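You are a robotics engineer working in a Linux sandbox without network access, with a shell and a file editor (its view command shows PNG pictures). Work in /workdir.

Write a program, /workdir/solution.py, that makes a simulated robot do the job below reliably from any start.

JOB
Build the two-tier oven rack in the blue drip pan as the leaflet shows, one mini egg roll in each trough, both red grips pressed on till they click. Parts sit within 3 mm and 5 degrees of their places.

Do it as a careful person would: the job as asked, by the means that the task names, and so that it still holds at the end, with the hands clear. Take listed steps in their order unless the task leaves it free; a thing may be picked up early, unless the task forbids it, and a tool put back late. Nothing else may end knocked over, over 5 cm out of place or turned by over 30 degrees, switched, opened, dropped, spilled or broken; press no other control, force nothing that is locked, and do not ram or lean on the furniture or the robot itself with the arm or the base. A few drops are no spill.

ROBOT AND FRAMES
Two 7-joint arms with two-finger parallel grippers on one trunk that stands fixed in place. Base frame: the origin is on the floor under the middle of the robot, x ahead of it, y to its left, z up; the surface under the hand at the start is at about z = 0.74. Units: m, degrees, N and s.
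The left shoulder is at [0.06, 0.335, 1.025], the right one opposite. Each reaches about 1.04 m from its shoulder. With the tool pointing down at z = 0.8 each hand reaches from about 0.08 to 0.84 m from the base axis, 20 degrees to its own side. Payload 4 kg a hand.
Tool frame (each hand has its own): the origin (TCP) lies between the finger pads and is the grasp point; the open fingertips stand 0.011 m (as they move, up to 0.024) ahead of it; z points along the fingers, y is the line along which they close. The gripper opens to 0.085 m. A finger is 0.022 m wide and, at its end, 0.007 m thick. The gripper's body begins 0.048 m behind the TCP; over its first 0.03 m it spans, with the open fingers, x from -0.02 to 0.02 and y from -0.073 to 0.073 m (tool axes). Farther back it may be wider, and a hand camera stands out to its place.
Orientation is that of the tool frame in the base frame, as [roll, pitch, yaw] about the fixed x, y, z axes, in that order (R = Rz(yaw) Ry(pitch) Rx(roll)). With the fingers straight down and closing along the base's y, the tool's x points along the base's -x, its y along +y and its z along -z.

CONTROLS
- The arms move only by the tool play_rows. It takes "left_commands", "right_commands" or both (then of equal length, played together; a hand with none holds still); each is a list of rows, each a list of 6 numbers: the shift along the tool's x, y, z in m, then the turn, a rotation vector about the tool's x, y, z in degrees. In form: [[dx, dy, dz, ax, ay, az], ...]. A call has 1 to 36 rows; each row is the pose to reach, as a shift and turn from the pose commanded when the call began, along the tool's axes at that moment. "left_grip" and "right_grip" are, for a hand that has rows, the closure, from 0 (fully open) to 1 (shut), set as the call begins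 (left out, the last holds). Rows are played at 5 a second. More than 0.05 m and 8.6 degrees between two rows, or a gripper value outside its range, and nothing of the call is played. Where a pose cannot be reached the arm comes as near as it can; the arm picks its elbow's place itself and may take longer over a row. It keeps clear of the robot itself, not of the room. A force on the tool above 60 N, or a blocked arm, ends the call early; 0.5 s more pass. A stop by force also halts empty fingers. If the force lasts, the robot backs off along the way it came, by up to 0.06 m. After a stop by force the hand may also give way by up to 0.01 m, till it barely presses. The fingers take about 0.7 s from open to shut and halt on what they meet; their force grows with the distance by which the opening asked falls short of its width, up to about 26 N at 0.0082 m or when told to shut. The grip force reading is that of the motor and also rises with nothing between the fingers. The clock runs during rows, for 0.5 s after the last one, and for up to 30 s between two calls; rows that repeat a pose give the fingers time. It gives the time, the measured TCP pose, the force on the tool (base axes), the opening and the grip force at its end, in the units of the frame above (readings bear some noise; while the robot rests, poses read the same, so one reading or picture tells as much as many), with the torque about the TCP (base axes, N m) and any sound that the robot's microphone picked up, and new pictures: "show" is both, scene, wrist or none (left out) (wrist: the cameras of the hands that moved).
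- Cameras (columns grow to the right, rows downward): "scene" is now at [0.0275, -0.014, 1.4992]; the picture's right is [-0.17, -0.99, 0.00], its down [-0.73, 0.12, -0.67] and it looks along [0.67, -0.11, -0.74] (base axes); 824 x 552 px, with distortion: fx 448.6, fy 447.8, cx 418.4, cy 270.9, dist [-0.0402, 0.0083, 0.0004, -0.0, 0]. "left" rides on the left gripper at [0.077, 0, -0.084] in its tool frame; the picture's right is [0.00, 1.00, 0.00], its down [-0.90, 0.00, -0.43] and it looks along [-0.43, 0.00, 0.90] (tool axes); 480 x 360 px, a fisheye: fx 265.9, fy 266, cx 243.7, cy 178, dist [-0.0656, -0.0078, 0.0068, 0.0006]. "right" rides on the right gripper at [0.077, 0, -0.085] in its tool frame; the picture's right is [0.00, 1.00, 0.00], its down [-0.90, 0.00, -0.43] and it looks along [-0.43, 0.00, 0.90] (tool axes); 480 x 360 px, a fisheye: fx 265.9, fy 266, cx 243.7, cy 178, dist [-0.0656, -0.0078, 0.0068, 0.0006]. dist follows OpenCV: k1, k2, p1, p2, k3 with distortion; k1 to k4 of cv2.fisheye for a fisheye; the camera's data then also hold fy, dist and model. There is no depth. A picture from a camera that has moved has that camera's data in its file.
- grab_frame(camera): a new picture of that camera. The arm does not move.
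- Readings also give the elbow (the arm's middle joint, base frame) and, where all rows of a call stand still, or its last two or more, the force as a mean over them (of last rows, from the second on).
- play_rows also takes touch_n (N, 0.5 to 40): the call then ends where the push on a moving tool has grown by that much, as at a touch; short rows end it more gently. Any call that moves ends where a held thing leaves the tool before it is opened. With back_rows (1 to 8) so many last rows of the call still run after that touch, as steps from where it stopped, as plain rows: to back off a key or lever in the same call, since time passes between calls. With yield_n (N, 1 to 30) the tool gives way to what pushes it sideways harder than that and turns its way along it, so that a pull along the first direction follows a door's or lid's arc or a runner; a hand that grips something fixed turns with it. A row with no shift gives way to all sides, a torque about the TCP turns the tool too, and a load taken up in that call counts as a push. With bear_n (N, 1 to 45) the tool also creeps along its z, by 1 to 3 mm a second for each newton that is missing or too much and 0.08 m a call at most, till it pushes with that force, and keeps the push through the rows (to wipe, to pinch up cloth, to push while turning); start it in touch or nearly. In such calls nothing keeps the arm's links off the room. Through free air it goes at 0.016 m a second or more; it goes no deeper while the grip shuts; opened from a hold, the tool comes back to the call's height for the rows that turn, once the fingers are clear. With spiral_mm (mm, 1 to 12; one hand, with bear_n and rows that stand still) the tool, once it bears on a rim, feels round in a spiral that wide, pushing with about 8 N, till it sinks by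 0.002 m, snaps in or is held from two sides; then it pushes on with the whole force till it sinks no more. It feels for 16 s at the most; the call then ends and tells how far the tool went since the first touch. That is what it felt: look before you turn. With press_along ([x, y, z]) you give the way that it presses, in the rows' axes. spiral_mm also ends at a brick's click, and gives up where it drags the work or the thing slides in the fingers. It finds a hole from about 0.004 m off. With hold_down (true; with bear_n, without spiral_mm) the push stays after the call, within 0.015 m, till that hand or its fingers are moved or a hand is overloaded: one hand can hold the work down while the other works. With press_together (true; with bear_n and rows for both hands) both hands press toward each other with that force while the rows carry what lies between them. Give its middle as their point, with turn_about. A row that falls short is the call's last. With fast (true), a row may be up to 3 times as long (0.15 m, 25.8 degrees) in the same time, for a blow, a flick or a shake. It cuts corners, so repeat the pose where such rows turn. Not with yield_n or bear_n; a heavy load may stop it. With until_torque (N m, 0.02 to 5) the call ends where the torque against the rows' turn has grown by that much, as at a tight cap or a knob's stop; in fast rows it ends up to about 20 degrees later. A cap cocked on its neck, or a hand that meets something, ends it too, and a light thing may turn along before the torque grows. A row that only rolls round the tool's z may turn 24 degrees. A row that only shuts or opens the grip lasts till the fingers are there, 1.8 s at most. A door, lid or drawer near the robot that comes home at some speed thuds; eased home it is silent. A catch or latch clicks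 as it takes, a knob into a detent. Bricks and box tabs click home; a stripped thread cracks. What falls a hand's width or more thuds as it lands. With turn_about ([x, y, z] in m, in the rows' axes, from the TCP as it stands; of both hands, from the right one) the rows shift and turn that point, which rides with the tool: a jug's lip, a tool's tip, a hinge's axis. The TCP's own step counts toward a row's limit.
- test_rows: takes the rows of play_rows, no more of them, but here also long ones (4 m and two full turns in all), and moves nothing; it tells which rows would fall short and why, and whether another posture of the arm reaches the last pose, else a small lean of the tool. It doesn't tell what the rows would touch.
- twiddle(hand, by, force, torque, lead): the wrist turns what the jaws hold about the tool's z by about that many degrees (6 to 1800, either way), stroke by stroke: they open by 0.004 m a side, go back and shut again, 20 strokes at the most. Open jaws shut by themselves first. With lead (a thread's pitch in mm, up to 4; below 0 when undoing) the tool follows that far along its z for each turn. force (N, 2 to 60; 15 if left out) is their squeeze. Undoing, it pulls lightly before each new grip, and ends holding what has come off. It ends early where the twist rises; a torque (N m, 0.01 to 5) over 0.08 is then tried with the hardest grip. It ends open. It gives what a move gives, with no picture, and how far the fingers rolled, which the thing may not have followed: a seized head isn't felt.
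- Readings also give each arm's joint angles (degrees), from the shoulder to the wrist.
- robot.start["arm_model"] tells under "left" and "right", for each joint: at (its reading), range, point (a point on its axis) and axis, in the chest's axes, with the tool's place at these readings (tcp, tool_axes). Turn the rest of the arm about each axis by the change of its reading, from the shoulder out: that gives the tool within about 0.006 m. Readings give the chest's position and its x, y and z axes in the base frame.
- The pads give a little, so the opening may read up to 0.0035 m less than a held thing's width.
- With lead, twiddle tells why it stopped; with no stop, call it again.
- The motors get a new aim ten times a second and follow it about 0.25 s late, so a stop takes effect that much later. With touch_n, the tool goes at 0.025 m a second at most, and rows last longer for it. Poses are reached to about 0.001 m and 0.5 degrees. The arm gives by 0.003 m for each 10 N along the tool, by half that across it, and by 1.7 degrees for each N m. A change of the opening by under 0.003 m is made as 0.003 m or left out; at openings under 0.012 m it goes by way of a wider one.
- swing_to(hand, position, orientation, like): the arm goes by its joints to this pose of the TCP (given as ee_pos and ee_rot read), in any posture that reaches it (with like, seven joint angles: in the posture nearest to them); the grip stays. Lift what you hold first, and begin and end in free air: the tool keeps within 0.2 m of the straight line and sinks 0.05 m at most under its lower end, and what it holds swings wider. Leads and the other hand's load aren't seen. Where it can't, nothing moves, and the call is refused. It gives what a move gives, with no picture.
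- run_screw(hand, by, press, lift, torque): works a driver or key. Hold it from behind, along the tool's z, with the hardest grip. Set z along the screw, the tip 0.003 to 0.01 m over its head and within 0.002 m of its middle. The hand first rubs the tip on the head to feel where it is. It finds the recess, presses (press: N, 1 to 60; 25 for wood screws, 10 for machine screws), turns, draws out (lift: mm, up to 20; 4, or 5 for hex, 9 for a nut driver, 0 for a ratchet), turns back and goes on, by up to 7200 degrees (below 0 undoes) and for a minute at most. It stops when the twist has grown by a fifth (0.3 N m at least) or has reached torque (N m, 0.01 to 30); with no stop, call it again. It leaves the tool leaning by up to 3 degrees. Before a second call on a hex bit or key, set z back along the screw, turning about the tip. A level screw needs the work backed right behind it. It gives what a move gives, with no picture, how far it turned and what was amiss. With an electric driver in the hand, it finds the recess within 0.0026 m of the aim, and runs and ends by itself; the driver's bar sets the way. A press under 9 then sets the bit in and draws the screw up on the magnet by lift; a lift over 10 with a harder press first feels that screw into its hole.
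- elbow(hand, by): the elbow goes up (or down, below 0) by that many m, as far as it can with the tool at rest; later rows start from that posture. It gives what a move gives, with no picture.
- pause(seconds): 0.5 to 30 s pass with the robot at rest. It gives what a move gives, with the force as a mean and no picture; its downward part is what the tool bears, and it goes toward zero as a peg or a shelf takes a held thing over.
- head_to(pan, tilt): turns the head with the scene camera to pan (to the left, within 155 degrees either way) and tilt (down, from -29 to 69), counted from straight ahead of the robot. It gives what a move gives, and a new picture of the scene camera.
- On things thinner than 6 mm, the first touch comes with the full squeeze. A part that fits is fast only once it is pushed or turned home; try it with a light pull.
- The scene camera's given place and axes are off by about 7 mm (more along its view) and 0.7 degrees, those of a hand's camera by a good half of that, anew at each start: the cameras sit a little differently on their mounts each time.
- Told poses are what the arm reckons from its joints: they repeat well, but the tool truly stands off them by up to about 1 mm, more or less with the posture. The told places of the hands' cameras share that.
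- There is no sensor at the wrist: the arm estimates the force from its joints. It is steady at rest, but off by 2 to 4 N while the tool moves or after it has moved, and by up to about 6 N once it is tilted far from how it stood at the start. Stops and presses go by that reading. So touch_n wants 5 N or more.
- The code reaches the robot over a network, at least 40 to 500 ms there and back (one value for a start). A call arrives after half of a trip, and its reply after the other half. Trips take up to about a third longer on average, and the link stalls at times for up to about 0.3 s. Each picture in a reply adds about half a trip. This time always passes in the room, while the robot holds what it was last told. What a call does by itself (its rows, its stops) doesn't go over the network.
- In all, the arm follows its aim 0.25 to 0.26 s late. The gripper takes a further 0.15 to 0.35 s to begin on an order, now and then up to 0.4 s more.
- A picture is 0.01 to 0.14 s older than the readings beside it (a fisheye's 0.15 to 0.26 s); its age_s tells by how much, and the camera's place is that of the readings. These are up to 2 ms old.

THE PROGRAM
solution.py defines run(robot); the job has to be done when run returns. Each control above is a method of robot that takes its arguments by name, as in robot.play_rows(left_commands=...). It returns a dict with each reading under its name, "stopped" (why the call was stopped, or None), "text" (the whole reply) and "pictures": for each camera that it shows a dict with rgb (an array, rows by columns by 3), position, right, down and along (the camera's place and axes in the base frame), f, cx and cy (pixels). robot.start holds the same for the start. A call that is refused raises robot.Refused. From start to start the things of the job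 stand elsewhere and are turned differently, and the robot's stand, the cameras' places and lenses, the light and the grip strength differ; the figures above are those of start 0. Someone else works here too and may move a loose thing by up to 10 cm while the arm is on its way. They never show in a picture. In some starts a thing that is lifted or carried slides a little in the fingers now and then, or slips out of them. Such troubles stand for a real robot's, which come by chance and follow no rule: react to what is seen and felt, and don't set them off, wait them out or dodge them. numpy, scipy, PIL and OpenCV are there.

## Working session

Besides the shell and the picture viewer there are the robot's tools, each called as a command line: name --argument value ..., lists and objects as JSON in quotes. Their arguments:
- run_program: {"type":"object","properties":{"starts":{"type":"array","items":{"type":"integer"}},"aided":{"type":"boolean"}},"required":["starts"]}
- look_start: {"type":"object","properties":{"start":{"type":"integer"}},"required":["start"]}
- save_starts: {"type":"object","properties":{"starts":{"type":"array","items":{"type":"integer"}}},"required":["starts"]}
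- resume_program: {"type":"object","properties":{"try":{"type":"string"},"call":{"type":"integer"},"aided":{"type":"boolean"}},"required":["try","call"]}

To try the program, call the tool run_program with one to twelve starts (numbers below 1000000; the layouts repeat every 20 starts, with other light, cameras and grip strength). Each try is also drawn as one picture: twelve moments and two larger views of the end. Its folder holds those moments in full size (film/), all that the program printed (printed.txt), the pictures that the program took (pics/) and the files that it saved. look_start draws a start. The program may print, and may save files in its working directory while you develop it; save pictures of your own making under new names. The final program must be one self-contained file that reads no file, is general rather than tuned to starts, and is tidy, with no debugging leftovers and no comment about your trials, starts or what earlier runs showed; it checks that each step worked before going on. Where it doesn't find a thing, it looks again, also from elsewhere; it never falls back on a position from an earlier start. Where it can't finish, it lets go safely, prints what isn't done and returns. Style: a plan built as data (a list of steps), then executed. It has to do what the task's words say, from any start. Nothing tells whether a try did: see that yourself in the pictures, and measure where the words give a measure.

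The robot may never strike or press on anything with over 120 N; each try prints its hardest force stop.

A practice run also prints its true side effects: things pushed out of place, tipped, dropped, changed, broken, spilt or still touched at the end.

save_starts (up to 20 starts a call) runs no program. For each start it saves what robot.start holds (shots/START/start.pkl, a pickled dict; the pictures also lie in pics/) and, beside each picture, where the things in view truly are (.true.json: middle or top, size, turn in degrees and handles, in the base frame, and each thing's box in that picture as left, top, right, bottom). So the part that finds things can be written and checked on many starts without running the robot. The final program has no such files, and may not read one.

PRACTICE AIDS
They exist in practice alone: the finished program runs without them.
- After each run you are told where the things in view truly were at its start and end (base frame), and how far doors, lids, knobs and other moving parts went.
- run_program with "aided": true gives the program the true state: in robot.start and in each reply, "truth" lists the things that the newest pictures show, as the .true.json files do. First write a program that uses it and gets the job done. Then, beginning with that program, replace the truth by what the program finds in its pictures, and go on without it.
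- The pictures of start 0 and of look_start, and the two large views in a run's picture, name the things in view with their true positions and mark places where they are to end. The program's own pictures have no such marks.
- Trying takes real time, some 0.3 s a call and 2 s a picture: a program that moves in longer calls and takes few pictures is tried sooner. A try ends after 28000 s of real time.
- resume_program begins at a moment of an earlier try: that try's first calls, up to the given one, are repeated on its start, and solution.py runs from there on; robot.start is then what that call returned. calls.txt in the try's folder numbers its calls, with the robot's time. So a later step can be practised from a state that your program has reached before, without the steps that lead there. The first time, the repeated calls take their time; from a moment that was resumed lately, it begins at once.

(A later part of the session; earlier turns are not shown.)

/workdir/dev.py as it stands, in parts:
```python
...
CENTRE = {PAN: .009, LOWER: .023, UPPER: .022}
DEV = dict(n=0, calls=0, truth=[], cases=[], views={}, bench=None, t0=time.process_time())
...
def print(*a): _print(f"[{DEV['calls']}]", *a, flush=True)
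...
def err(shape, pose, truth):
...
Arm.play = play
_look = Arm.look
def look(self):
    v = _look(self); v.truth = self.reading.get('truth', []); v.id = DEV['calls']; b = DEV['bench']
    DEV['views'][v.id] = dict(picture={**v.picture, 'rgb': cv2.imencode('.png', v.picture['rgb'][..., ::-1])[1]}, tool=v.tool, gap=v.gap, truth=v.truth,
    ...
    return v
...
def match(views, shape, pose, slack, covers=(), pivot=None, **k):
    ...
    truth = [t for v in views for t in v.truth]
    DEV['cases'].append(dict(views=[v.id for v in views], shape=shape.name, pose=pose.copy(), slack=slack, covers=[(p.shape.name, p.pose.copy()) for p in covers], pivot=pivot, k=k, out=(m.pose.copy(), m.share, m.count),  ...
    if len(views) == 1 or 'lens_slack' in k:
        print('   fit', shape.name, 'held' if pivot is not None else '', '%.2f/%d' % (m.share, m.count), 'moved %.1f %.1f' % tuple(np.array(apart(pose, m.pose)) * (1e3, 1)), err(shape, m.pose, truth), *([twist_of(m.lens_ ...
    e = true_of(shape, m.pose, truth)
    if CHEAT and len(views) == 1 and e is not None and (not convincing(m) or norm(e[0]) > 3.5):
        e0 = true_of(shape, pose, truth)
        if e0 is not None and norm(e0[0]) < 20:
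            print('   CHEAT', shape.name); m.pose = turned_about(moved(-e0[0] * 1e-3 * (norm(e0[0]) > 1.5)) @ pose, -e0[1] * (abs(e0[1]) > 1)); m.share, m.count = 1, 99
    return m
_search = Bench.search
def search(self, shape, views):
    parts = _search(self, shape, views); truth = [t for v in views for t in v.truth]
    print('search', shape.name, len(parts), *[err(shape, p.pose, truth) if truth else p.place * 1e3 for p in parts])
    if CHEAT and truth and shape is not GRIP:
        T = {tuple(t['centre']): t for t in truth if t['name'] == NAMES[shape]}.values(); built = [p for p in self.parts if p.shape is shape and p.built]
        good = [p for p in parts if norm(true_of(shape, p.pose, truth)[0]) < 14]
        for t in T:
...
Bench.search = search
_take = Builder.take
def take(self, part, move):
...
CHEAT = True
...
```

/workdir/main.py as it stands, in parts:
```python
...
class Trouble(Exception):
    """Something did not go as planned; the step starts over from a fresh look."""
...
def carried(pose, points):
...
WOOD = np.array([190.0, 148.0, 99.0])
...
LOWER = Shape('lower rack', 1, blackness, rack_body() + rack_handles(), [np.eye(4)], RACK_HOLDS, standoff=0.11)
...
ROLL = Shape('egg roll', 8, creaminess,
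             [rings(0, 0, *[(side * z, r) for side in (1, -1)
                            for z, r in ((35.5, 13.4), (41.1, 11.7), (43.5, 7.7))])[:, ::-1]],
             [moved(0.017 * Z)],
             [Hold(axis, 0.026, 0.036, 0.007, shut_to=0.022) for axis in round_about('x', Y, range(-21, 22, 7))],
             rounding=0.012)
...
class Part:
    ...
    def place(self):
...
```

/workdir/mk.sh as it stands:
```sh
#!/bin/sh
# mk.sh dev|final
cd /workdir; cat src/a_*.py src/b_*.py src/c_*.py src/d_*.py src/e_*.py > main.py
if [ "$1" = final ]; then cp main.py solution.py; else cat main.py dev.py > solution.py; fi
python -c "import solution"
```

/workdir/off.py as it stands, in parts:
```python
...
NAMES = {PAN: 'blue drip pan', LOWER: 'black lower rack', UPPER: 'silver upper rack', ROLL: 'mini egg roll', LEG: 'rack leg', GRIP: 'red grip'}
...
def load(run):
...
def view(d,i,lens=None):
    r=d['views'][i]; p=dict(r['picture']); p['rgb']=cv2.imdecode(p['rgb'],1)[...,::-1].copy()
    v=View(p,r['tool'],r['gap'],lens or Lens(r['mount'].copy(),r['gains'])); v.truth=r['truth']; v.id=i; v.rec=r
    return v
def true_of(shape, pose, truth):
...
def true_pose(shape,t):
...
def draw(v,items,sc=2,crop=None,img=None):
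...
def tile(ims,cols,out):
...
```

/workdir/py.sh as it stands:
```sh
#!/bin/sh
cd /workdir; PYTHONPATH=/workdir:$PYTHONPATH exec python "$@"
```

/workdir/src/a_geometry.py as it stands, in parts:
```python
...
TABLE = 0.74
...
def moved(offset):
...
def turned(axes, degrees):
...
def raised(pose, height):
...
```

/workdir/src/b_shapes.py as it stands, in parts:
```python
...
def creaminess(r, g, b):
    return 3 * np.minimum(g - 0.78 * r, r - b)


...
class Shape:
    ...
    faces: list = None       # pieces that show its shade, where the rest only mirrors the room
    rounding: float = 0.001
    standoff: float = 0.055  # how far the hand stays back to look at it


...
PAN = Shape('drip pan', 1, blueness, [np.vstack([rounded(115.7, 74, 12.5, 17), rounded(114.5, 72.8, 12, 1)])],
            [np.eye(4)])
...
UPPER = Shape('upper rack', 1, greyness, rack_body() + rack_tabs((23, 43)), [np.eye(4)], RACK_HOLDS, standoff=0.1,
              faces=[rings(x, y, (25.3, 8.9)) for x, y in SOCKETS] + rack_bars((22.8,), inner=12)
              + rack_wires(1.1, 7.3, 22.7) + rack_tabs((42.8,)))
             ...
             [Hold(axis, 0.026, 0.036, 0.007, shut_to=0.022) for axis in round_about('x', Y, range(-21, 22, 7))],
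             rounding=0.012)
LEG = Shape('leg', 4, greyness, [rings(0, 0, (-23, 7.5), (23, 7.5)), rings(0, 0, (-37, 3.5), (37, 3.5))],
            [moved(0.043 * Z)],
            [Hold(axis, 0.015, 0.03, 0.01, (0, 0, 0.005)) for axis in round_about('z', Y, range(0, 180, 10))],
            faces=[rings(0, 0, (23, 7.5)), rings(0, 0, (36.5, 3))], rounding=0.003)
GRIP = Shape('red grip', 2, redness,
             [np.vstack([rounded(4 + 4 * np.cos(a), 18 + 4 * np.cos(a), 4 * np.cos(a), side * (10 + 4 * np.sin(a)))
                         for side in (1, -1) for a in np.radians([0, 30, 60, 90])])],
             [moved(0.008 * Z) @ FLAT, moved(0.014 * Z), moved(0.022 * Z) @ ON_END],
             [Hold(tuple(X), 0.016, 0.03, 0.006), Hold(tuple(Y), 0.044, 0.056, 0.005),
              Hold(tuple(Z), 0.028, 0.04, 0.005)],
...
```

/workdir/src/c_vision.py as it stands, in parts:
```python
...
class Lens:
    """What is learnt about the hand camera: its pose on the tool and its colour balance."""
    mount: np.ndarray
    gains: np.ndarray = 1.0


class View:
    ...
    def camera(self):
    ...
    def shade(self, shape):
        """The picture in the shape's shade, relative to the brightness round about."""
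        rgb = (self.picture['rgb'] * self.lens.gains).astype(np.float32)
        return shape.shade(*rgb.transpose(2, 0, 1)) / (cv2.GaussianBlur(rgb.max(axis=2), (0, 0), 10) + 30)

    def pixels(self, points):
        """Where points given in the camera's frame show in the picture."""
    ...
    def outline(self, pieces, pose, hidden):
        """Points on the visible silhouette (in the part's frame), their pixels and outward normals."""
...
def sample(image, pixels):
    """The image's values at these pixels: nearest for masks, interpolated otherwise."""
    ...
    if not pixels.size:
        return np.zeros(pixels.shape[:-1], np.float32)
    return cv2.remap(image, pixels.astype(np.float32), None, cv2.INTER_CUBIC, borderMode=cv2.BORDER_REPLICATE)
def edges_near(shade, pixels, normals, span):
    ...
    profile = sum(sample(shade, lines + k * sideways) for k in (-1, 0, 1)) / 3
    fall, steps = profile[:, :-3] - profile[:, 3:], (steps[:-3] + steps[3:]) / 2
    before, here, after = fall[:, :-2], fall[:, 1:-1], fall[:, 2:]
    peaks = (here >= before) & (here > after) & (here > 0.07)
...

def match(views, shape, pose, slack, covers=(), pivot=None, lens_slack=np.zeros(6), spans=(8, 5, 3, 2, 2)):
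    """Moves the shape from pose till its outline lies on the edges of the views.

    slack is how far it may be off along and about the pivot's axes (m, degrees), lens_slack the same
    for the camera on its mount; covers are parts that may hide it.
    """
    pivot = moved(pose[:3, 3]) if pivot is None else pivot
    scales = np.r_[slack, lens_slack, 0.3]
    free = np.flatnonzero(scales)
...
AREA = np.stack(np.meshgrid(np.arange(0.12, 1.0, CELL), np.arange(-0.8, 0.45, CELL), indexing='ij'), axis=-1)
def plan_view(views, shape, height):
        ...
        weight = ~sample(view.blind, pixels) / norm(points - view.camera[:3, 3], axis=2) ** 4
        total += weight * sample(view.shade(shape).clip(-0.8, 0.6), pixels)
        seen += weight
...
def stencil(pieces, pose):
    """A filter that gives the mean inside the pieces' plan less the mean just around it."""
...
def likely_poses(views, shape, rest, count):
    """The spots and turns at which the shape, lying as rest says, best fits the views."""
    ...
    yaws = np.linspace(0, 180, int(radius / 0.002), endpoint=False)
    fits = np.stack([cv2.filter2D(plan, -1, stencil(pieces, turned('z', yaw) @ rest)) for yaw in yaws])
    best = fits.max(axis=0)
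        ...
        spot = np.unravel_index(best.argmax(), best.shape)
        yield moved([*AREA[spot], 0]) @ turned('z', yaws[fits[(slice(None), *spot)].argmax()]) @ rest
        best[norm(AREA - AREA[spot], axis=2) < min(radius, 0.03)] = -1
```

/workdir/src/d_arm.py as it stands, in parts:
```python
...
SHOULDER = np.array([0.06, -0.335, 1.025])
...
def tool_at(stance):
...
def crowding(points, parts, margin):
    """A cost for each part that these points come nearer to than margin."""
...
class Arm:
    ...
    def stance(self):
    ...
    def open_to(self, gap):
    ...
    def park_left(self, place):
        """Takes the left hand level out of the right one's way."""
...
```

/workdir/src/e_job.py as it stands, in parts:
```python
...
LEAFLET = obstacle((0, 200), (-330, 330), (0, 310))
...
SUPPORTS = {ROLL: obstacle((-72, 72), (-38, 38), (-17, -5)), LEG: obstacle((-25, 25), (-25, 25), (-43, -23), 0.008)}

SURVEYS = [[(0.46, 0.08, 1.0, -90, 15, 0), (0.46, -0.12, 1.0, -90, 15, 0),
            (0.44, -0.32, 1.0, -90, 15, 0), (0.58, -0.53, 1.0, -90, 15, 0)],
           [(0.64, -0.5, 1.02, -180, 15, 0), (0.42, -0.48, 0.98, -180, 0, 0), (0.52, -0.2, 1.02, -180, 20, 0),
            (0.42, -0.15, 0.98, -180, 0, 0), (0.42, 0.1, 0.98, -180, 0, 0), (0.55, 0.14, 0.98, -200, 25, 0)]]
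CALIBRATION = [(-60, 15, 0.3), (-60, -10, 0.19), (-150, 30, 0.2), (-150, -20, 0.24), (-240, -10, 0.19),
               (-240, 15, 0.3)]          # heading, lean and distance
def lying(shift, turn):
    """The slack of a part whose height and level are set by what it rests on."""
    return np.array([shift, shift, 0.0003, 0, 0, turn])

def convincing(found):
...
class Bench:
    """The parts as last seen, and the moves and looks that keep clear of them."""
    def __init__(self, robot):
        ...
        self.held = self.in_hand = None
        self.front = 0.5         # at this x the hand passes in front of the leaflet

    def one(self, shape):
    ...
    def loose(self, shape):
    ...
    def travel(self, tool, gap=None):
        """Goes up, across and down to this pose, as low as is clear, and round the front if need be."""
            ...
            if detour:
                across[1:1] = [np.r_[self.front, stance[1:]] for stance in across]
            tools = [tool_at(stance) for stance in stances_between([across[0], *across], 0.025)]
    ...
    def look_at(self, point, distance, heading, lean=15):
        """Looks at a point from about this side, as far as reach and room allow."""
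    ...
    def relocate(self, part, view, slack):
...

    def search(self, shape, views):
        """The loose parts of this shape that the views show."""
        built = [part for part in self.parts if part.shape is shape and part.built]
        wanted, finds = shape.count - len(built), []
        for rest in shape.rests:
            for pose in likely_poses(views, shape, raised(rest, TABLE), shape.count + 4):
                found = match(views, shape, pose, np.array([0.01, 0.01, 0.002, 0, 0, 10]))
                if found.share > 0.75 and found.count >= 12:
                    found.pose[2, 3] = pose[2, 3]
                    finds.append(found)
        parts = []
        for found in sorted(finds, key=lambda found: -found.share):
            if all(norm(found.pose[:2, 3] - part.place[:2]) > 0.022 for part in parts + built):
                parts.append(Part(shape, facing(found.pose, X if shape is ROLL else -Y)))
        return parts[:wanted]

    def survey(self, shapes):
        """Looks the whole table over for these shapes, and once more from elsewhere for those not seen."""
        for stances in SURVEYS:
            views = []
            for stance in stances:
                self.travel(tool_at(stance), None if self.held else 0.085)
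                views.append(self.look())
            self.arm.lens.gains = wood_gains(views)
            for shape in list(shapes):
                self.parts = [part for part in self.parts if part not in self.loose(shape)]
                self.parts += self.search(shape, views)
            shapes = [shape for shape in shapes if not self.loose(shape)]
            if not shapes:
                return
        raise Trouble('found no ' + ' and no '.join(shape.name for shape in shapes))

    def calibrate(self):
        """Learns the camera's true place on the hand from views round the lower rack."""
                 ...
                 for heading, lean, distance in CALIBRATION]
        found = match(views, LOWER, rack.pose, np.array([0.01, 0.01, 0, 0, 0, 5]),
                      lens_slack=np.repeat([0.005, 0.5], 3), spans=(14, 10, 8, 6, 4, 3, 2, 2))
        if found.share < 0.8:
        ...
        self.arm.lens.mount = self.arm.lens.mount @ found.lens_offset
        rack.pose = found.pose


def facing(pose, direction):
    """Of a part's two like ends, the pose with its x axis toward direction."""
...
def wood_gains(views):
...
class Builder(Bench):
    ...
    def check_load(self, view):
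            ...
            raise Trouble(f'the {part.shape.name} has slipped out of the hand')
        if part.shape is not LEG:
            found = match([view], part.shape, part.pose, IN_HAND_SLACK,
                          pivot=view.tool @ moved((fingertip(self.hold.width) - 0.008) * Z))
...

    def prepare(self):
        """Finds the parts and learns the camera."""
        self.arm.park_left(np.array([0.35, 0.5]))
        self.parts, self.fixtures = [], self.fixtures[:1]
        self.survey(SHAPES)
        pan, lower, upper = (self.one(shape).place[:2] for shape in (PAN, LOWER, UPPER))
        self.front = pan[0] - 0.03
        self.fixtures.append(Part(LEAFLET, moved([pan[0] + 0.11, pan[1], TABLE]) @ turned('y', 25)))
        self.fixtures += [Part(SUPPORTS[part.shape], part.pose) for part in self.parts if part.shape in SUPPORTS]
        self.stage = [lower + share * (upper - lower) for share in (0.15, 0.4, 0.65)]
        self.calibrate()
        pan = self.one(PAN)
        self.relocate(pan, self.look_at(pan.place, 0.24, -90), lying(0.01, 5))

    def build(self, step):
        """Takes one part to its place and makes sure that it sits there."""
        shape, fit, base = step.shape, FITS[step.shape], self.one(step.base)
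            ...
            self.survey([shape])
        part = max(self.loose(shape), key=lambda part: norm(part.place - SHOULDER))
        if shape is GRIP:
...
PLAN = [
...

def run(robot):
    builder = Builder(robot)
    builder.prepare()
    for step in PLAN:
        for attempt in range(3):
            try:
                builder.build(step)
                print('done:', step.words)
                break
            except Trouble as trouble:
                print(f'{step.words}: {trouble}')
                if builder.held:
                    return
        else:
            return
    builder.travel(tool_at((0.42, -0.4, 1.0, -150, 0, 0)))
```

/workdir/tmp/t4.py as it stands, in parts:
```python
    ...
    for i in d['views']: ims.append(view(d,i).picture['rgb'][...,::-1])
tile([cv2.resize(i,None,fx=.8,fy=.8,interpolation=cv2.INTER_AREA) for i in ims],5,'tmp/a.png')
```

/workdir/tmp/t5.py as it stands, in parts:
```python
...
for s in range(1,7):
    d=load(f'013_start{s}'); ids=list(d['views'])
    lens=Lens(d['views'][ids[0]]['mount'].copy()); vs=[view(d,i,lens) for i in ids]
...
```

```bash
cd /workdir; cat >> off.py <<'EOF'
def survey_set(run, n=10):
    d=load(run); ids=list(d['views'])[:n]
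    lens=Lens(d['views'][ids[0]]['mount'].copy()); vs=[view(d,i,lens) for i in ids]
    lens.gains=wood_gains(vs[:4]); truth=list({(t['name'],tuple(t['centre'])):t for v in vs for t in v.truth}.values())
    p=true_pose(LOWER,[t for t in truth if t['name']==NAMES[LOWER]][0])
    m=match(vs,LOWER,p,np.array([.01,.01,0,0,0,5]),lens_slack=np.repeat([.005,.5],3),spans=(14,10,8,6,4,3,2,2))
    lens.mount=lens.mount@m.lens_offset
    return vs,truth
EOF
cat > tmp/t6.py <<'EOF'
from off import *
ims=[]
for s in range(1,7):
    vs,truth=survey_set(f'013_start{s}')
    im=np.full((520,520,3),255,np.uint8)
    for v in vs:
        for t in truth:
            if t['name']!=NAMES[ROLL]: continue
            _,px,n=v.outline(ROLL.solid,true_pose(ROLL,t),v.blind)
            if len(px)<35: continue
            for k,col in ((-3,(0,140,255)),(3.5,(90,60,0))):
                c=sample(v.picture['rgb'][...,0],px+k*n).astype(float),sample(v.picture['rgb'][...,1],px+k*n).astype(float),sample(v.picture['rgb'][...,2],px+k*n).astype(float)
                for r,g,b in zip(*c): im[int(np.clip(420-4*(r-b),0,519)),int(g*2)]=col
    cv2.line(im,(0,420),(519,420),(0,0,0)); cv2.putText(im,str(vs[0].lens.gains),(5,20),0,.6,(0,0,0))
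    ims.append(im)
tile(ims,3,'tmp/a.png')
EOF
./py.sh tmp/t6.py
```

```text
(no output)
```

View /workdir/tmp/a.png

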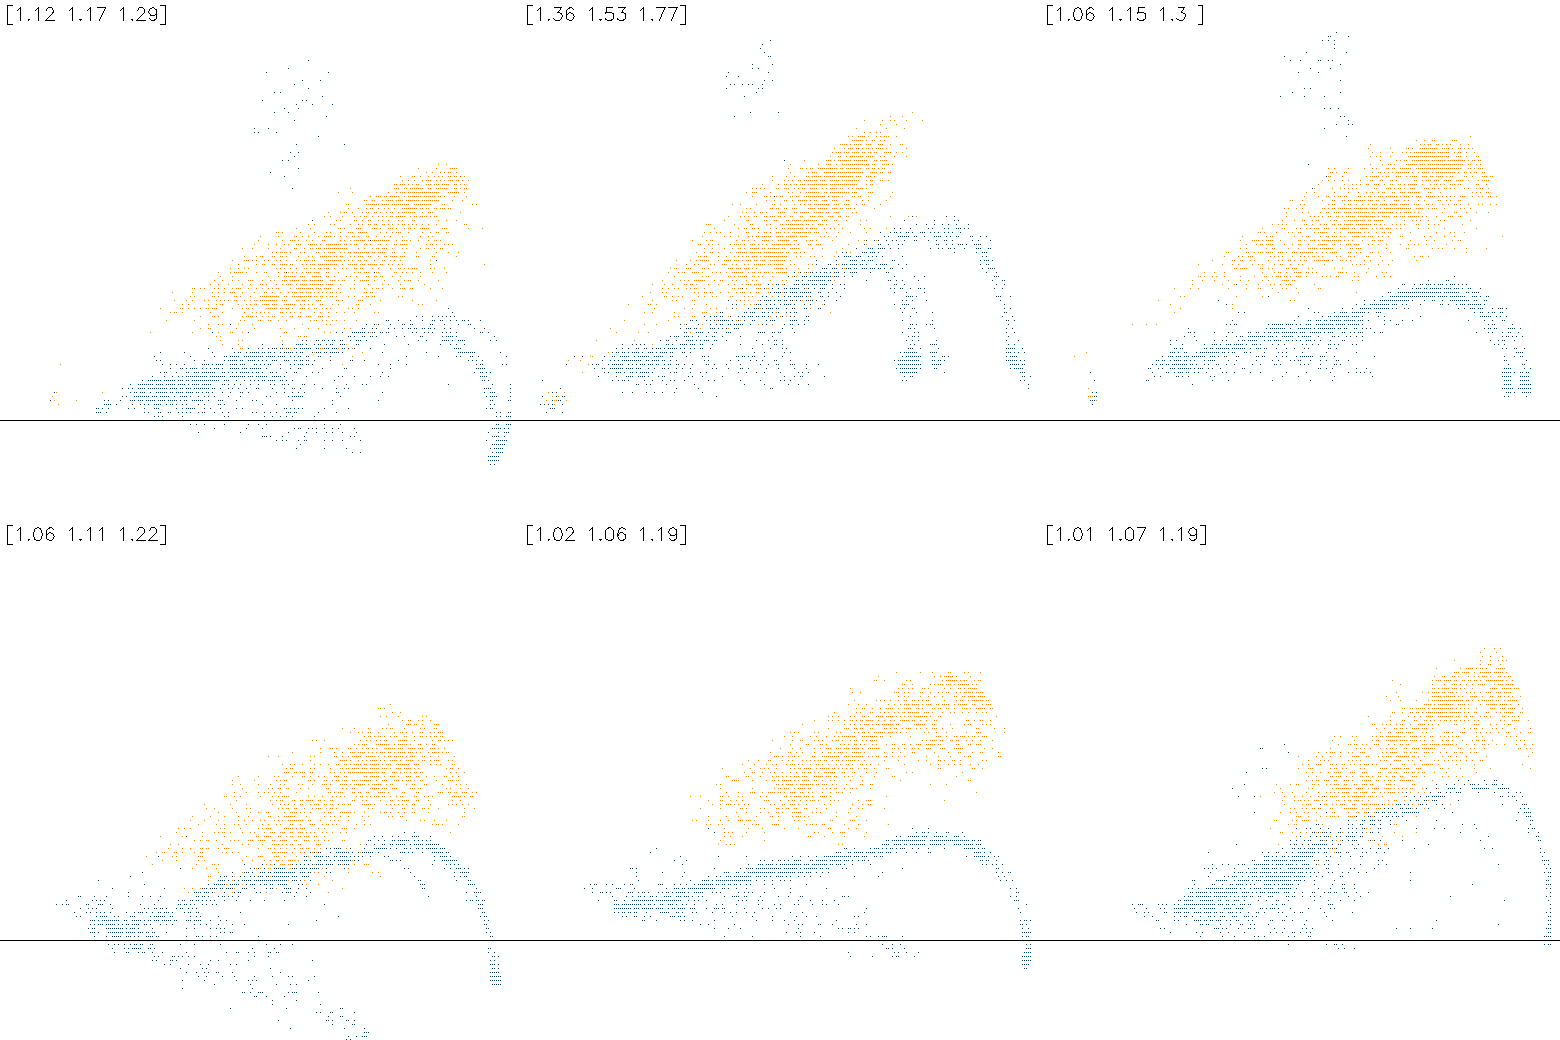

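```bash
cd /workdir; cat > tmp/t7.py <<'EOF'
from off import *
ims=[]
g8=lambda a:np.repeat((a*200+100).clip(0,255).astype(np.uint8)[...,None],3,2)
for s,k in ((4,0),(6,0),(6,1),(1,0)):
    vs,truth=survey_set(f'013_start{s}'); v=vs[k]
    P=[true_pose(ROLL,t) for t in truth if t['name']==NAMES[ROLL]]
    px=v.pixels(carried(inv(v.camera),np.array([p[:3,3] for p in P]))).mean(0).astype(int)
    crop=(max(px[0]-100,0),max(px[1]-90,0),px[0]+100,px[1]+90)
    ims+=[draw(v,[],2,crop),draw(v,[],2,crop,g8(v.shade(ROLL)))]
    rgb=(v.picture['rgb']*v.lens.gains).astype(np.float32); r,g,b=rgb.transpose(2,0,1); L=cv2.GaussianBlur(rgb.max(axis=2),(0,0),10)+30
    ims+=[draw(v,[],2,crop,g8(3*np.minimum(g-.78*r,np.maximum(r,g)-b)/L))]
    rgb=255*(v.picture['rgb']/255.)**(np.log(WOOD/255)/np.log(WOOD/v.lens.gains/255)); r,g,b=rgb.astype(np.float32).transpose(2,0,1)
    ims+=[draw(v,[],2,crop,g8(3*np.minimum(g-.78*r,np.maximum(r,g)-b)/L))]
tile(ims,4,'tmp/a.png')
EOF
./py.sh tmp/t7.py
```

```text
(no output)
```

View /workdir/tmp/a.png

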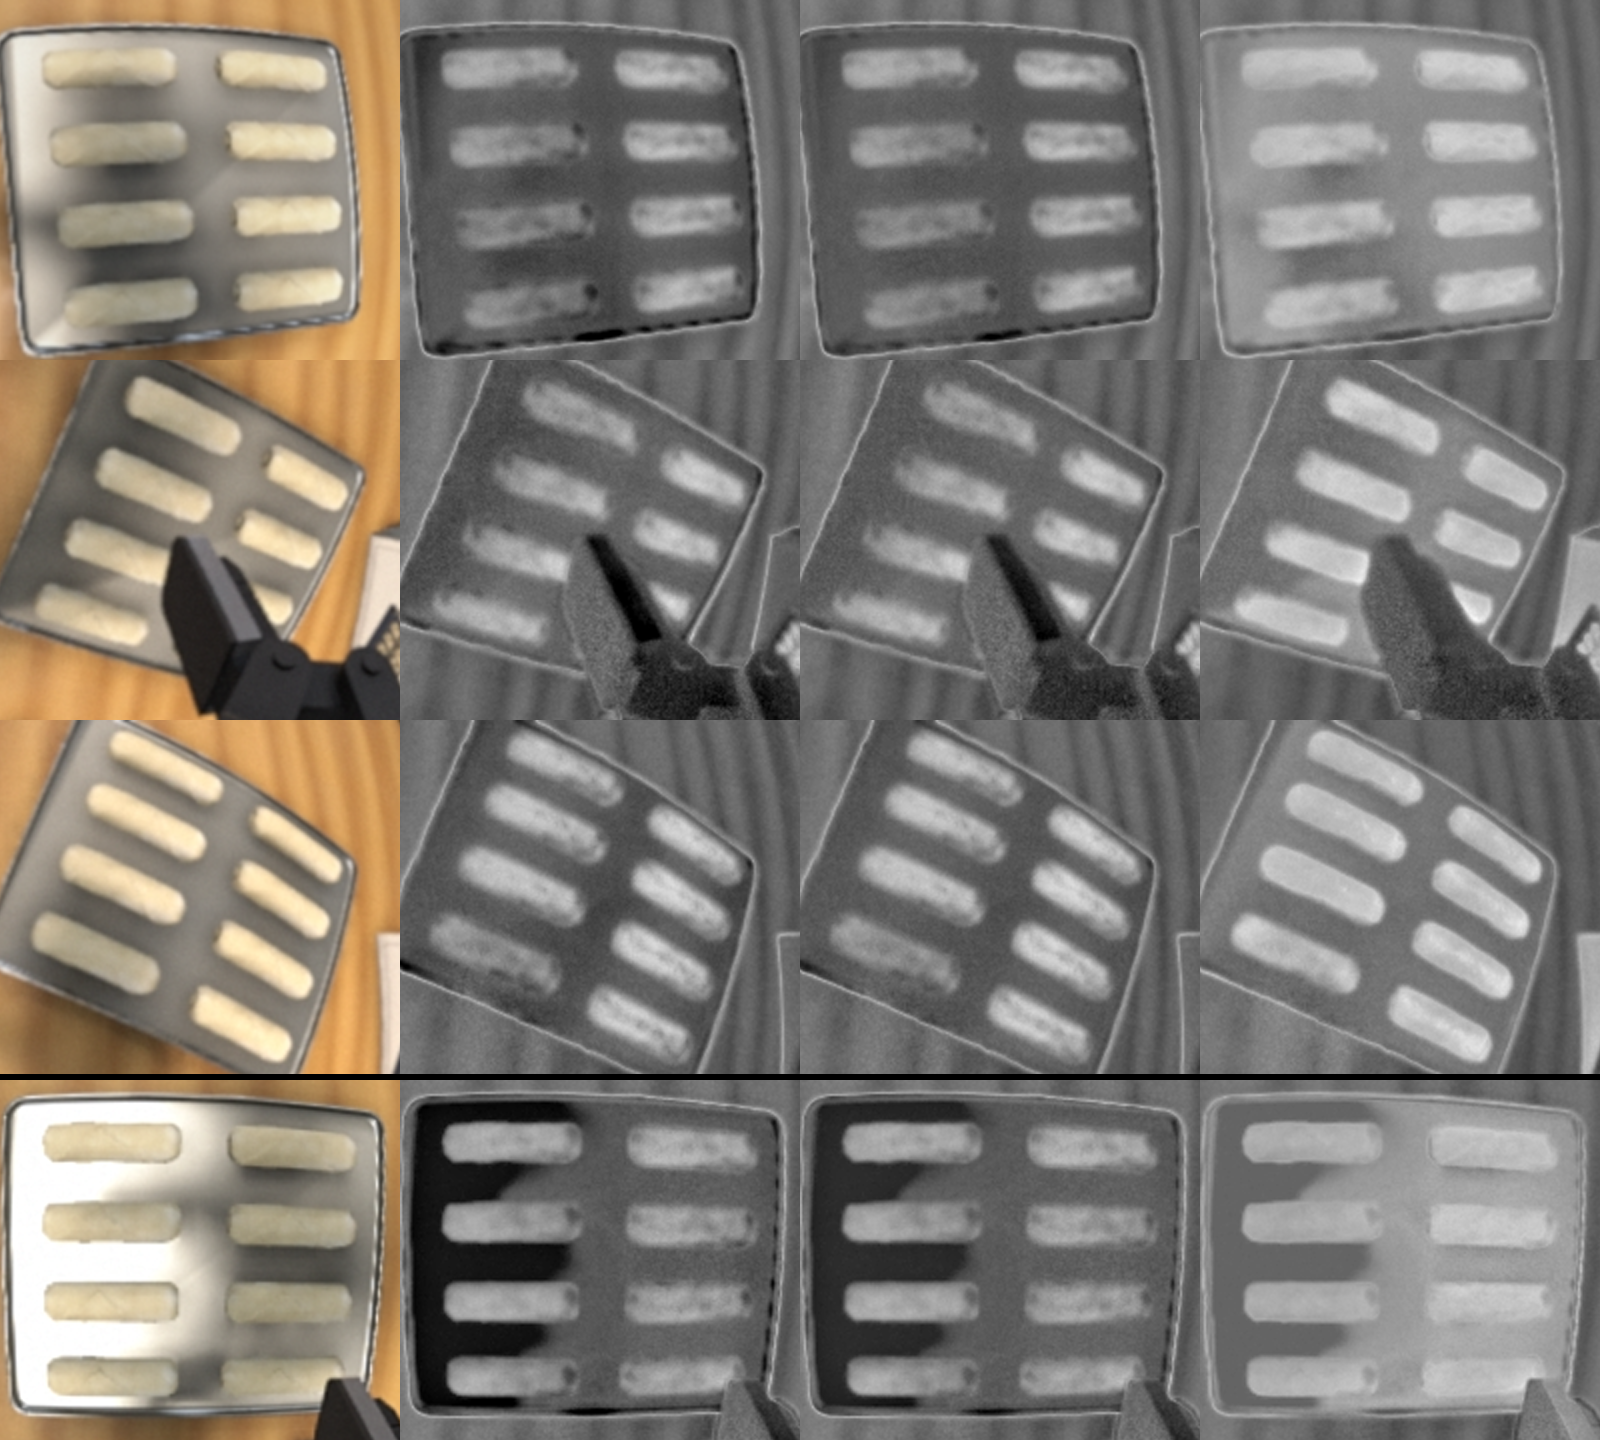

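```bash
cd /workdir; cat > ed.py <<'EOF'
def sub(f,a,b,n=1):
    f={'a':'src/a_geometry.py','b':'src/b_shapes.py','c':'src/c_vision.py','d':'src/d_arm.py','e':'src/e_job.py'}.get(f,f)
    s=open(f).read(); assert a in s,(f,a); assert n==0 or s.count(a)==1,(f,a,s.count(a)); open(f,'w').write(s.replace(a,b))
EOF
python - <<'EOF'
from ed import sub
sub('c','''        """The picture in the shape's shade, relative to the brightness round about."""
        rgb = (self.picture['rgb'] * self.lens.gains).astype(np.float32)
        return shape.shade(*rgb.transpose(2, 0, 1)) / (cv2.GaussianBlur(rgb.max(axis=2), (0, 0), 10) + 30)
''','''        """The picture in the shape's shade and in plain brightness, both relative to the light round about."""
        rgb = (self.picture['rgb'] * self.lens.gains).astype(np.float32)
        light = cv2.GaussianBlur(rgb.max(axis=2), (0, 0), 10) + 30
        return np.dstack([shape.shade(*rgb.transpose(2, 0, 1)) / light, shape.contrast * rgb[..., 1] / light])
''')
sub('c','''        return np.zeros(pixels.shape[:-1], np.float32)''','''        return np.zeros(pixels.shape[:-1] + image.shape[2:], np.float32)''')
sub('c','''    fall, steps = profile[:, :-3] - profile[:, 3:], (steps[:-3] + steps[3:]) / 2
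''','''    change, steps = profile[:, :-3] - profile[:, 3:], (steps[:-3] + steps[3:]) / 2
    fall = change[..., 0] + abs(change[..., 1])
''')
sub('c',"sample(view.shade(shape).clip(-0.8, 0.6), pixels)","sample(view.shade(shape)[..., 0].clip(-0.8, 0.6), pixels)")
sub('b',"    rounding: float = 0.001\n","    contrast: float = 0.0    # how much a step in brightness, up or down, counts as its edge\n    rounding: float = 0.001\n")
sub('b',"             rounding=0.012)","             contrast=1.5, rounding=0.012)")
sub('b',"return 3 * np.minimum(g - 0.78 * r, r - b)","return 3 * np.minimum(g - 0.78 * r, np.maximum(r, g) - b)")
sub('c','''    fits = np.stack(''','''    girth = cv2.distanceTransform(np.uint8(stencil(pieces, rest) > 0), cv2.DIST_L2, 3).max()
    plan = cv2.morphologyEx(cv2.GaussianBlur(plan, (0, 0), 0.7), cv2.MORPH_TOPHAT, np.ones((2 * int(girth) + 7,) * 2))
    fits = np.stack(''')
sub('c',"        yield moved([*AREA[spot], 0]) @ turned('z', yaws[fits[(slice(None), *spot)].argmax()]) @ rest\n","        yield best[spot], moved([*AREA[spot], 0]) @ turned('z', yaws[fits[(slice(None), *spot)].argmax()]) @ rest\n")
EOF
./mk.sh dev; cat > tmp/t5.py <<'EOF'
from off import *
import sys
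for s in range(1,7):
    vs,truth=survey_set(f'013_start{s}'); print('START',s)
    for shape in (ROLL,LEG,PAN,LOWER,UPPER,GRIP):
      for n in ((4,10) if shape is LEG else (4,)):
        out=[]
        for sc,pose in likely_poses(vs[:n],shape,raised(shape.rests[0],TABLE),shape.count+(3 if shape.count>2 else 1)+4*(shape is LEG)):
            if shape is LEG and any(t['name']==NAMES[UPPER] and (abs(carried(inv(true_pose(UPPER,t)),pose[:3,3])[:2])<(.115,.072)).all() for t in truth): continue
            f=match(vs[:n],shape,pose,np.array([.01,.01,.0003,0,0,10]))
            e=true_of(shape,f.pose,truth); ok=e is not None and norm(e[0])<8
            out.append(('+' if ok else '-')+'%d/%d'%(sc*100,f.share*100))
        print('  ',shape.name[:5],*out,end='\n' if shape in (ROLL,LEG,GRIP) else '')
EOF
./py.sh tmp/t5.py
```

```text
START 1
   egg r +40/100 +39/99 +37/97 +31/98 +30/86 +28/98 +27/100 -27/61 +26/98 -23/63 -23/61
   leg +38/96 +37/90 +32/89 +31/71 -26/27 -25/15
   leg +32/88 +32/92 +32/95 -32/61 +30/81 -28/63 -28/20 -27/55 -27/55 -27/55 -26/55
   drip  +77/93 +54/56   lower +30/95 -21/69   upper +38/93 -21/51   red g +49/86 -45/81 -13/28
START 2
   egg r +47/100 +45/99 +44/97 +43/100 +43/97 +43/100 -38/67 +37/95 +31/93 -26/68 -26/69
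   leg +35/95 +35/94 +31/96 +30/58 -27/55 -26/61 -25/66 -24/68 -24/50
   leg -32/65 +30/97 +28/81 +26/84 -23/63 -23/26 +23/76 -20/36 -20/47 -19/35
   drip  +60/90 -43/53   lower +24/87 -15/31   upper +28/84 -18/59   red g -51/93 +47/88 -17/38
START 3
   egg r +47/100 +42/100 +41/98 +39/98 +39/100 +39/99 +38/98 -35/65 +33/89 -28/64 -25/65
   leg +31/100 -30/40 +30/74 +28/98 -28/45 +26/100 -21/50 -20/32
   leg -36/38 +30/90 +28/88 +27/95 +27/96 -26/23 -25/40 -24/0 -19/38 -19/22
   drip  +71/92 -51/47   lower +26/87 -17/62   upper +32/88 -18/46   red g -44/83 +43/69 -13/25
START 4
   egg r +30/100 +30/97 +29/97 +29/95 -27/30 +26/95 -25/25 -25/51 +25/94 -21/11 -20/54
   leg +37/88 +37/94 +35/97 +30/84 -28/42 -24/52 -24/0
   leg +35/91 +35/92 +33/90 -32/0 +31/88 -23/26 +20/92 +19/92 +18/90
   drip  +60/98 +44/64   lower -21/80 +20/90   upper +37/97 -21/61   red g +51/95 -49/95 -16/40
START 5
   egg r +38/100 +37/100 +37/100 +36/98 +36/95 +35/100 +34/96 +34/100 -22/55 -21/21 -21/58
   leg +35/84 +32/85 +31/67 -30/52 -27/41 +26/70
   leg +33/82 +32/83 +29/84 +27/85 -26/0 -23/27 -23/50 -20/50 -19/31 -17/41
   drip  +70/91 -49/57   lower +28/91 -16/73   upper +31/82 -17/52   red g +50/98 -47/88 -15/40
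START 6
   egg r +34/96 +34/90 +33/98 +31/80 +29/97 +27/95 +24/85 -22/60 +20/89 -19/59 -19/41
   leg -42/100 -37/36 +36/90 +34/57 +34/88 +34/91 -31/35 -28/39 -27/66 -27/20
   leg +36/91 +34/85 +33/92 +33/81 -31/35 -27/66 -26/45 -26/20
   drip  +72/94 -50/56   lower +25/82 -13/44   upper +27/94 -15/51   red g +50/83 -44/79 -14/27
```

```bash
cd /workdir; python - <<'EOF'
from ed import sub
import re
sub('c',"        yield best[spot], moved(","        yield moved(")
s=open('src/e_job.py').read()
a=s.index('SURVEYS = ['); b=s.index('CALIBRATION =')
s=s[:a]+'''SURVEYS = [[(-0.1, 0.3, -90), (-0.1, 0.1, -90), (-0.12, -0.1, -90), (-0.03, -0.3, -90), (-0.15, -0.15, -180),
            (-0.1, 0.2, -180)],
           [(-0.05, 0.38, -210), (-0.2, 0.05, -150), (0, 0, -180), (-0.2, -0.35, -150), (0.1, -0.33, -150)]
           ]                             # from the pan's middle, and heading
'''+s[b:]
a=s.index('    def search('); b=s.index('    def calibrate(')
s=s[:a]+'''    def search(self, shape, views):
        """Puts the loose parts of this shape that the views show in place of those known so far."""
        self.parts = [part for part in self.parts if part.shape is not shape or part.built]
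        finds = []
        for rest in shape.rests:
            for pose in likely_poses(views, shape, raised(rest, TABLE), 3 * shape.count + 2):
                found = match(views, shape, pose, lying(0.01, 10))
                if found.share > 0.7 and found.count >= 12:
                    finds.append(found)
        for found in sorted(finds, key=lambda found: -found.share):
            part = Part(shape, facing(found.pose, X if shape is ROLL else -Y))
            if self.missing(shape) and not any(overlap(part, other) for other in self.parts):
                self.parts.append(part)

    def missing(self, shape):
        return shape.count - sum(part.shape is shape for part in self.parts)

    def survey(self, shapes):
        """Looks the whole table over for these shapes, and once more from elsewhere if some are missing."""
        views = []
        for spots in SURVEYS:
            views += [self.look_at(self.middle + (x, y, 0), 0.36, heading) for x, y, heading in spots]
            self.arm.lens.gains = wood_gains(views)
            for shape in shapes:
                self.search(shape, views)
            if not any(map(self.missing, shapes)):
                return
        unseen = [shape.name for shape in shapes if not self.loose(shape)]
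        if unseen:
            raise Trouble('found no ' + ' and no '.join(unseen))

'''+s[b:]
s=s.replace('''def facing(pose''','''def overlap(part, other):
    middle = carried(part.pose, np.vstack(part.shape.solid)).mean(axis=0, keepdims=True)
    return norm(part.place - other.place) < 0.02 or crowding(middle, [other], 0.012) > 0.1


def facing(pose''')
s=s.replace("        self.front = 0.5         # at this x the hand passes in front of the leaflet\n","        self.middle = np.array([0.58, -0.18, TABLE])\n")
s=s.replace("np.r_[self.front, stance[1:]]","np.r_[self.middle[0] - 0.03, stance[1:]]")
a=s.index('    def prepare('); b=s.index('    def build(')
s=s[:a]+'''    def prepare(self):
        """Finds the parts and learns the camera."""
        self.arm.park_left(np.array([0.35, 0.5]))
        self.parts, self.fixtures = [], self.fixtures[:1]
        self.survey([PAN, LOWER])
        pan = self.one(PAN)
        self.middle = pan.place.copy()
        self.fixtures.append(Part(LEAFLET, moved(self.middle + 0.11 * X) @ turned('y', 25)))
        self.calibrate()
        self.relocate(pan, self.look_at(pan.place, 0.24, -90), lying(0.01, 5))
        self.survey([UPPER, ROLL, GRIP, LEG])
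        self.fixtures += [Part(SUPPORTS[part.shape], part.pose) for part in self.parts if part.shape in SUPPORTS]
        lower, upper = (self.one(shape).place[:2] for shape in (LOWER, UPPER))
        self.stage = [lower + share * (upper - lower) for share in (0.15, 0.4, 0.65)]

'''+s[b:]
s=s.replace("key=lambda part: norm(part.place - SHOULDER))","key=lambda part: norm(part.place - SHOULDER) + (norm(part.place - base.place) < 0.11))")
s=s.replace("        if part.shape is not LEG:\n            found","        if part.shape not in (LEG, ROLL):\n            found")
a=s.index('def run(robot)')
s=s[:a]+'''def run(robot):
    builder = Builder(robot)
    builder.prepare()
    for step in PLAN:
        for attempt in range(3):
            try:
                builder.build(step)
                print('done:', step.words)
                break
            except Trouble as trouble:
                print(f'{step.words}: {trouble}')
                if builder.held:
                    builder.arm.open_to(builder.hold.shut_to)
                    if builder.holding(builder.hold):
                        return
                    lost, builder.held = builder.held, None
                    builder.parts.remove(lost)
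                    builder.survey([lost.shape])
        else:
            return
    builder.travel(tool_at((0.42, -0.4, 1.0, -150, 0, 0)))
'''
open('src/e_job.py','w').write(s)
s=open('dev.py').read()
a=s.index("    e = true_of(shape, m.pose, truth)\n    if CHEAT"); b=s.index("_take = Builder.take")
s=s[:a]+'''    e = true_of(shape, m.pose, truth)
    if CHEAT and len(views) == 1 and e is not None and (not convincing(m) or norm(e[0]) > 5):
        e0 = true_of(shape, pose, truth)
        if e0 is not None and norm(e0[0]) < 4:
            print('   CHEAT', shape.name); m.pose = pose; m.share, m.count = 1, 99
    return m
_search = Bench.search
def search(self, shape, views):
    _search(self, shape, views); truth = views[-1].truth + [t for v in views for t in v.truth]; parts = self.loose(shape)
    es = [true_of(shape, p.pose, truth) for p in parts]
    print('search', shape.name, len(parts), 'missing %d' % self.missing(shape), *[err(shape, p.pose, truth) if e else p.place * 1e3 for p, e in zip(parts, es) if e is None or norm(e[0]) > 3])
Bench.search = search
'''+s[b:]
s=s.replace("v = _look(self); v.truth","v = _look(self); watch(self.reading); v.truth")
s=s.replace("_look = Arm.look\n","""def watch(r):
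    T = r.get('truth', []); b = DEV['bench']; old = DEV['truth']
    for t in T:
        L = [o for o in old if o['name'] == t['name']]
        if L and min(norm(np.array(o['centre']) - t['centre']) for o in L) > .008 and not (b.held and NAMES[b.held.shape] == t['name']) and not any(norm(carried(p.pose, np.array([0, 0, CENTRE.get(p.shape, 0)])) - t['centre']) < .005 for p in b.parts) and DEV['calls'] > 40: print('   WATCH', t['name'], t['centre'], t['yaw'], t['tilt'])
    DEV['truth'] = old + T
_look = Arm.look
""")
open('dev.py','w').write(s)
EOF
./mk.sh dev
```

```text
(no output)
```

run_program --starts '[1]' --aided true

```text
start 1: the program crashed; ended at 59 s after 24 calls; force stops 0; side effects: none; picture: runs/014_start1/film.png
truly, at the start (base frame, m): blue drip pan middle [0.633, -0.178, 0.749], turned -99.0 degrees; black lower rack middle [0.463, -0.472, 0.763], turned -85.0 degrees; silver upper rack middle [0.702, -0.498, 0.762], turned -1.0 degrees; rack leg middle [0.482, -0.081, 0.783], turned -86.0 degrees; rack leg middle [0.485, -0.121, 0.783], turned -86.0 degrees; rack leg middle [0.487, -0.161, 0.783], turned -86.0 degrees; rack leg middle [0.49, -0.201, 0.783], turned -86.0 degrees; mini egg roll middle [0.446, 0.166, 0.757], turned -1.0 degrees; mini egg roll middle [0.445, 0.114, 0.757], turned -1.0 degrees; mini egg roll middle [0.445, 0.062, 0.757], turned -1.0 degrees; mini egg roll middle [0.444, 0.01, 0.757], turned -1.0 degrees; mini egg roll middle [0.566, 0.164, 0.757], turned -1.0 degrees; mini egg roll middle [0.565, 0.112, 0.757], turned -1.0 degrees; mini egg roll middle [0.565, 0.06, 0.757], turned -1.0 degrees; mini egg roll middle [0.564, 0.008, 0.757], turned -1.0 degrees; red grip middle [0.409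, -0.196, 0.748], turned 124.0 degrees
truly, at the end (base frame, m): blue drip pan middle [0.633, -0.178, 0.749], turned -99.0 degrees; black lower rack middle [0.463, -0.472, 0.763], turned -85.0 degrees; silver upper rack middle [0.702, -0.498, 0.762], turned -1.0 degrees; rack leg middle [0.482, -0.081, 0.783], turned -86.0 degrees; rack leg middle [0.485, -0.121, 0.783], turned -86.0 degrees; rack leg middle [0.487, -0.161, 0.783], turned -86.0 degrees; rack leg middle [0.49, -0.201, 0.783], turned -86.0 degrees; mini egg roll middle [0.446, 0.166, 0.757], turned -1.0 degrees; mini egg roll middle [0.445, 0.114, 0.757], turned -1.0 degrees; mini egg roll middle [0.445, 0.062, 0.757], turned -1.0 degrees; mini egg roll middle [0.444, 0.01, 0.757], turned -1.0 degrees; mini egg roll middle [0.566, 0.164, 0.757], turned -1.0 degrees; mini egg roll middle [0.565, 0.112, 0.757], turned -1.0 degrees; mini egg roll middle [0.565, 0.06, 0.757], turned -1.0 degrees; mini egg roll middle [0.564, 0.008, 0.757], turned -1.0 degrees; red grip middle [0.409, -0.196, 0.748], turned 124.0 degrees
[14] search drip pan 1 missing 0 (-1.9 3.9 0.7|0.4 t0)
[14] search lower rack 0 missing 1
[24] search drip pan 0 missing 1
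[24] search lower rack 0 missing 1
[24] cpu 9 views 11
Traceback (most recent call last):
  File "solution.py", line 1182, in run
    try: _run(robot)
         ~~~~^^^^^^^
  File "solution.py", line 1083, in run
    builder.prepare()
    ~~~~~~~~~~~~~~~^^
  File "solution.py", line 1032, in prepare
    self.survey([PAN, LOWER])
    ~~~~~~~~~~~^^^^^^^^^^^^^^
  File "solution.py", line 753, in survey
    raise Trouble('found no ' + ' and no '.join(unseen))
<run_path>.Trouble: found no drip pan and no lower rack
```

```bash
cd /workdir; python - <<'EOF'
from ed import sub
sub('c','''    gains: np.ndarray = 1.0
''','''    gains: np.ndarray = 1.0
    slack: tuple = (0.005, 0.005, 0.005, 0.5, 0.5, 0.5)
''')
sub('c','lens_slack=np.zeros(6), ','')
sub('c','''(m, degrees), lens_slack the same
    for the camera on its mount; covers are parts that may hide it.''','''(m, degrees); covers are parts
    that may hide it. The camera moves on its mount too, within the slack of the lens.''')
sub('c','np.r_[slack, lens_slack, 0.3]','np.r_[slack, views[0].lens.slack, 0.3]')
sub('e','''np.array([0.01, 0.01, 0, 0, 0, 5]),
                      lens_slack=np.repeat([0.005, 0.5], 3), spans''','''np.array([0.01, 0.01, 0, 0, 0, 5]), spans''')
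sub('e','''        rack.pose = found.pose
''','''        self.arm.lens.slack = np.zeros(6)
        rack.pose = found.pose
''')
sub('e',"np.array([shift, shift, 0.0003, 0, 0, turn])","np.array([shift, shift, 0, 0, 0, turn])")
sub('dev.py',"'lens_slack' in k","'spans' in k",0)
sub('dev.py',"mount=views[0].lens.mount.copy()","mount=views[0].lens.mount.copy(), lslack=views[0].lens.slack")
sub('off.py',"Lens(r['mount'].copy(),r['gains'])","Lens(r['mount'].copy(),r['gains'],np.zeros(6))")
sub('off.py',"lens_slack=np.repeat([.005,.5],3),","")
sub('off.py',"    lens.mount=lens.mount@m.lens_offset\n","    lens.mount=lens.mount@m.lens_offset; lens.slack=np.zeros(6)\n")
EOF
./mk.sh dev
```

```text
(no output)
```

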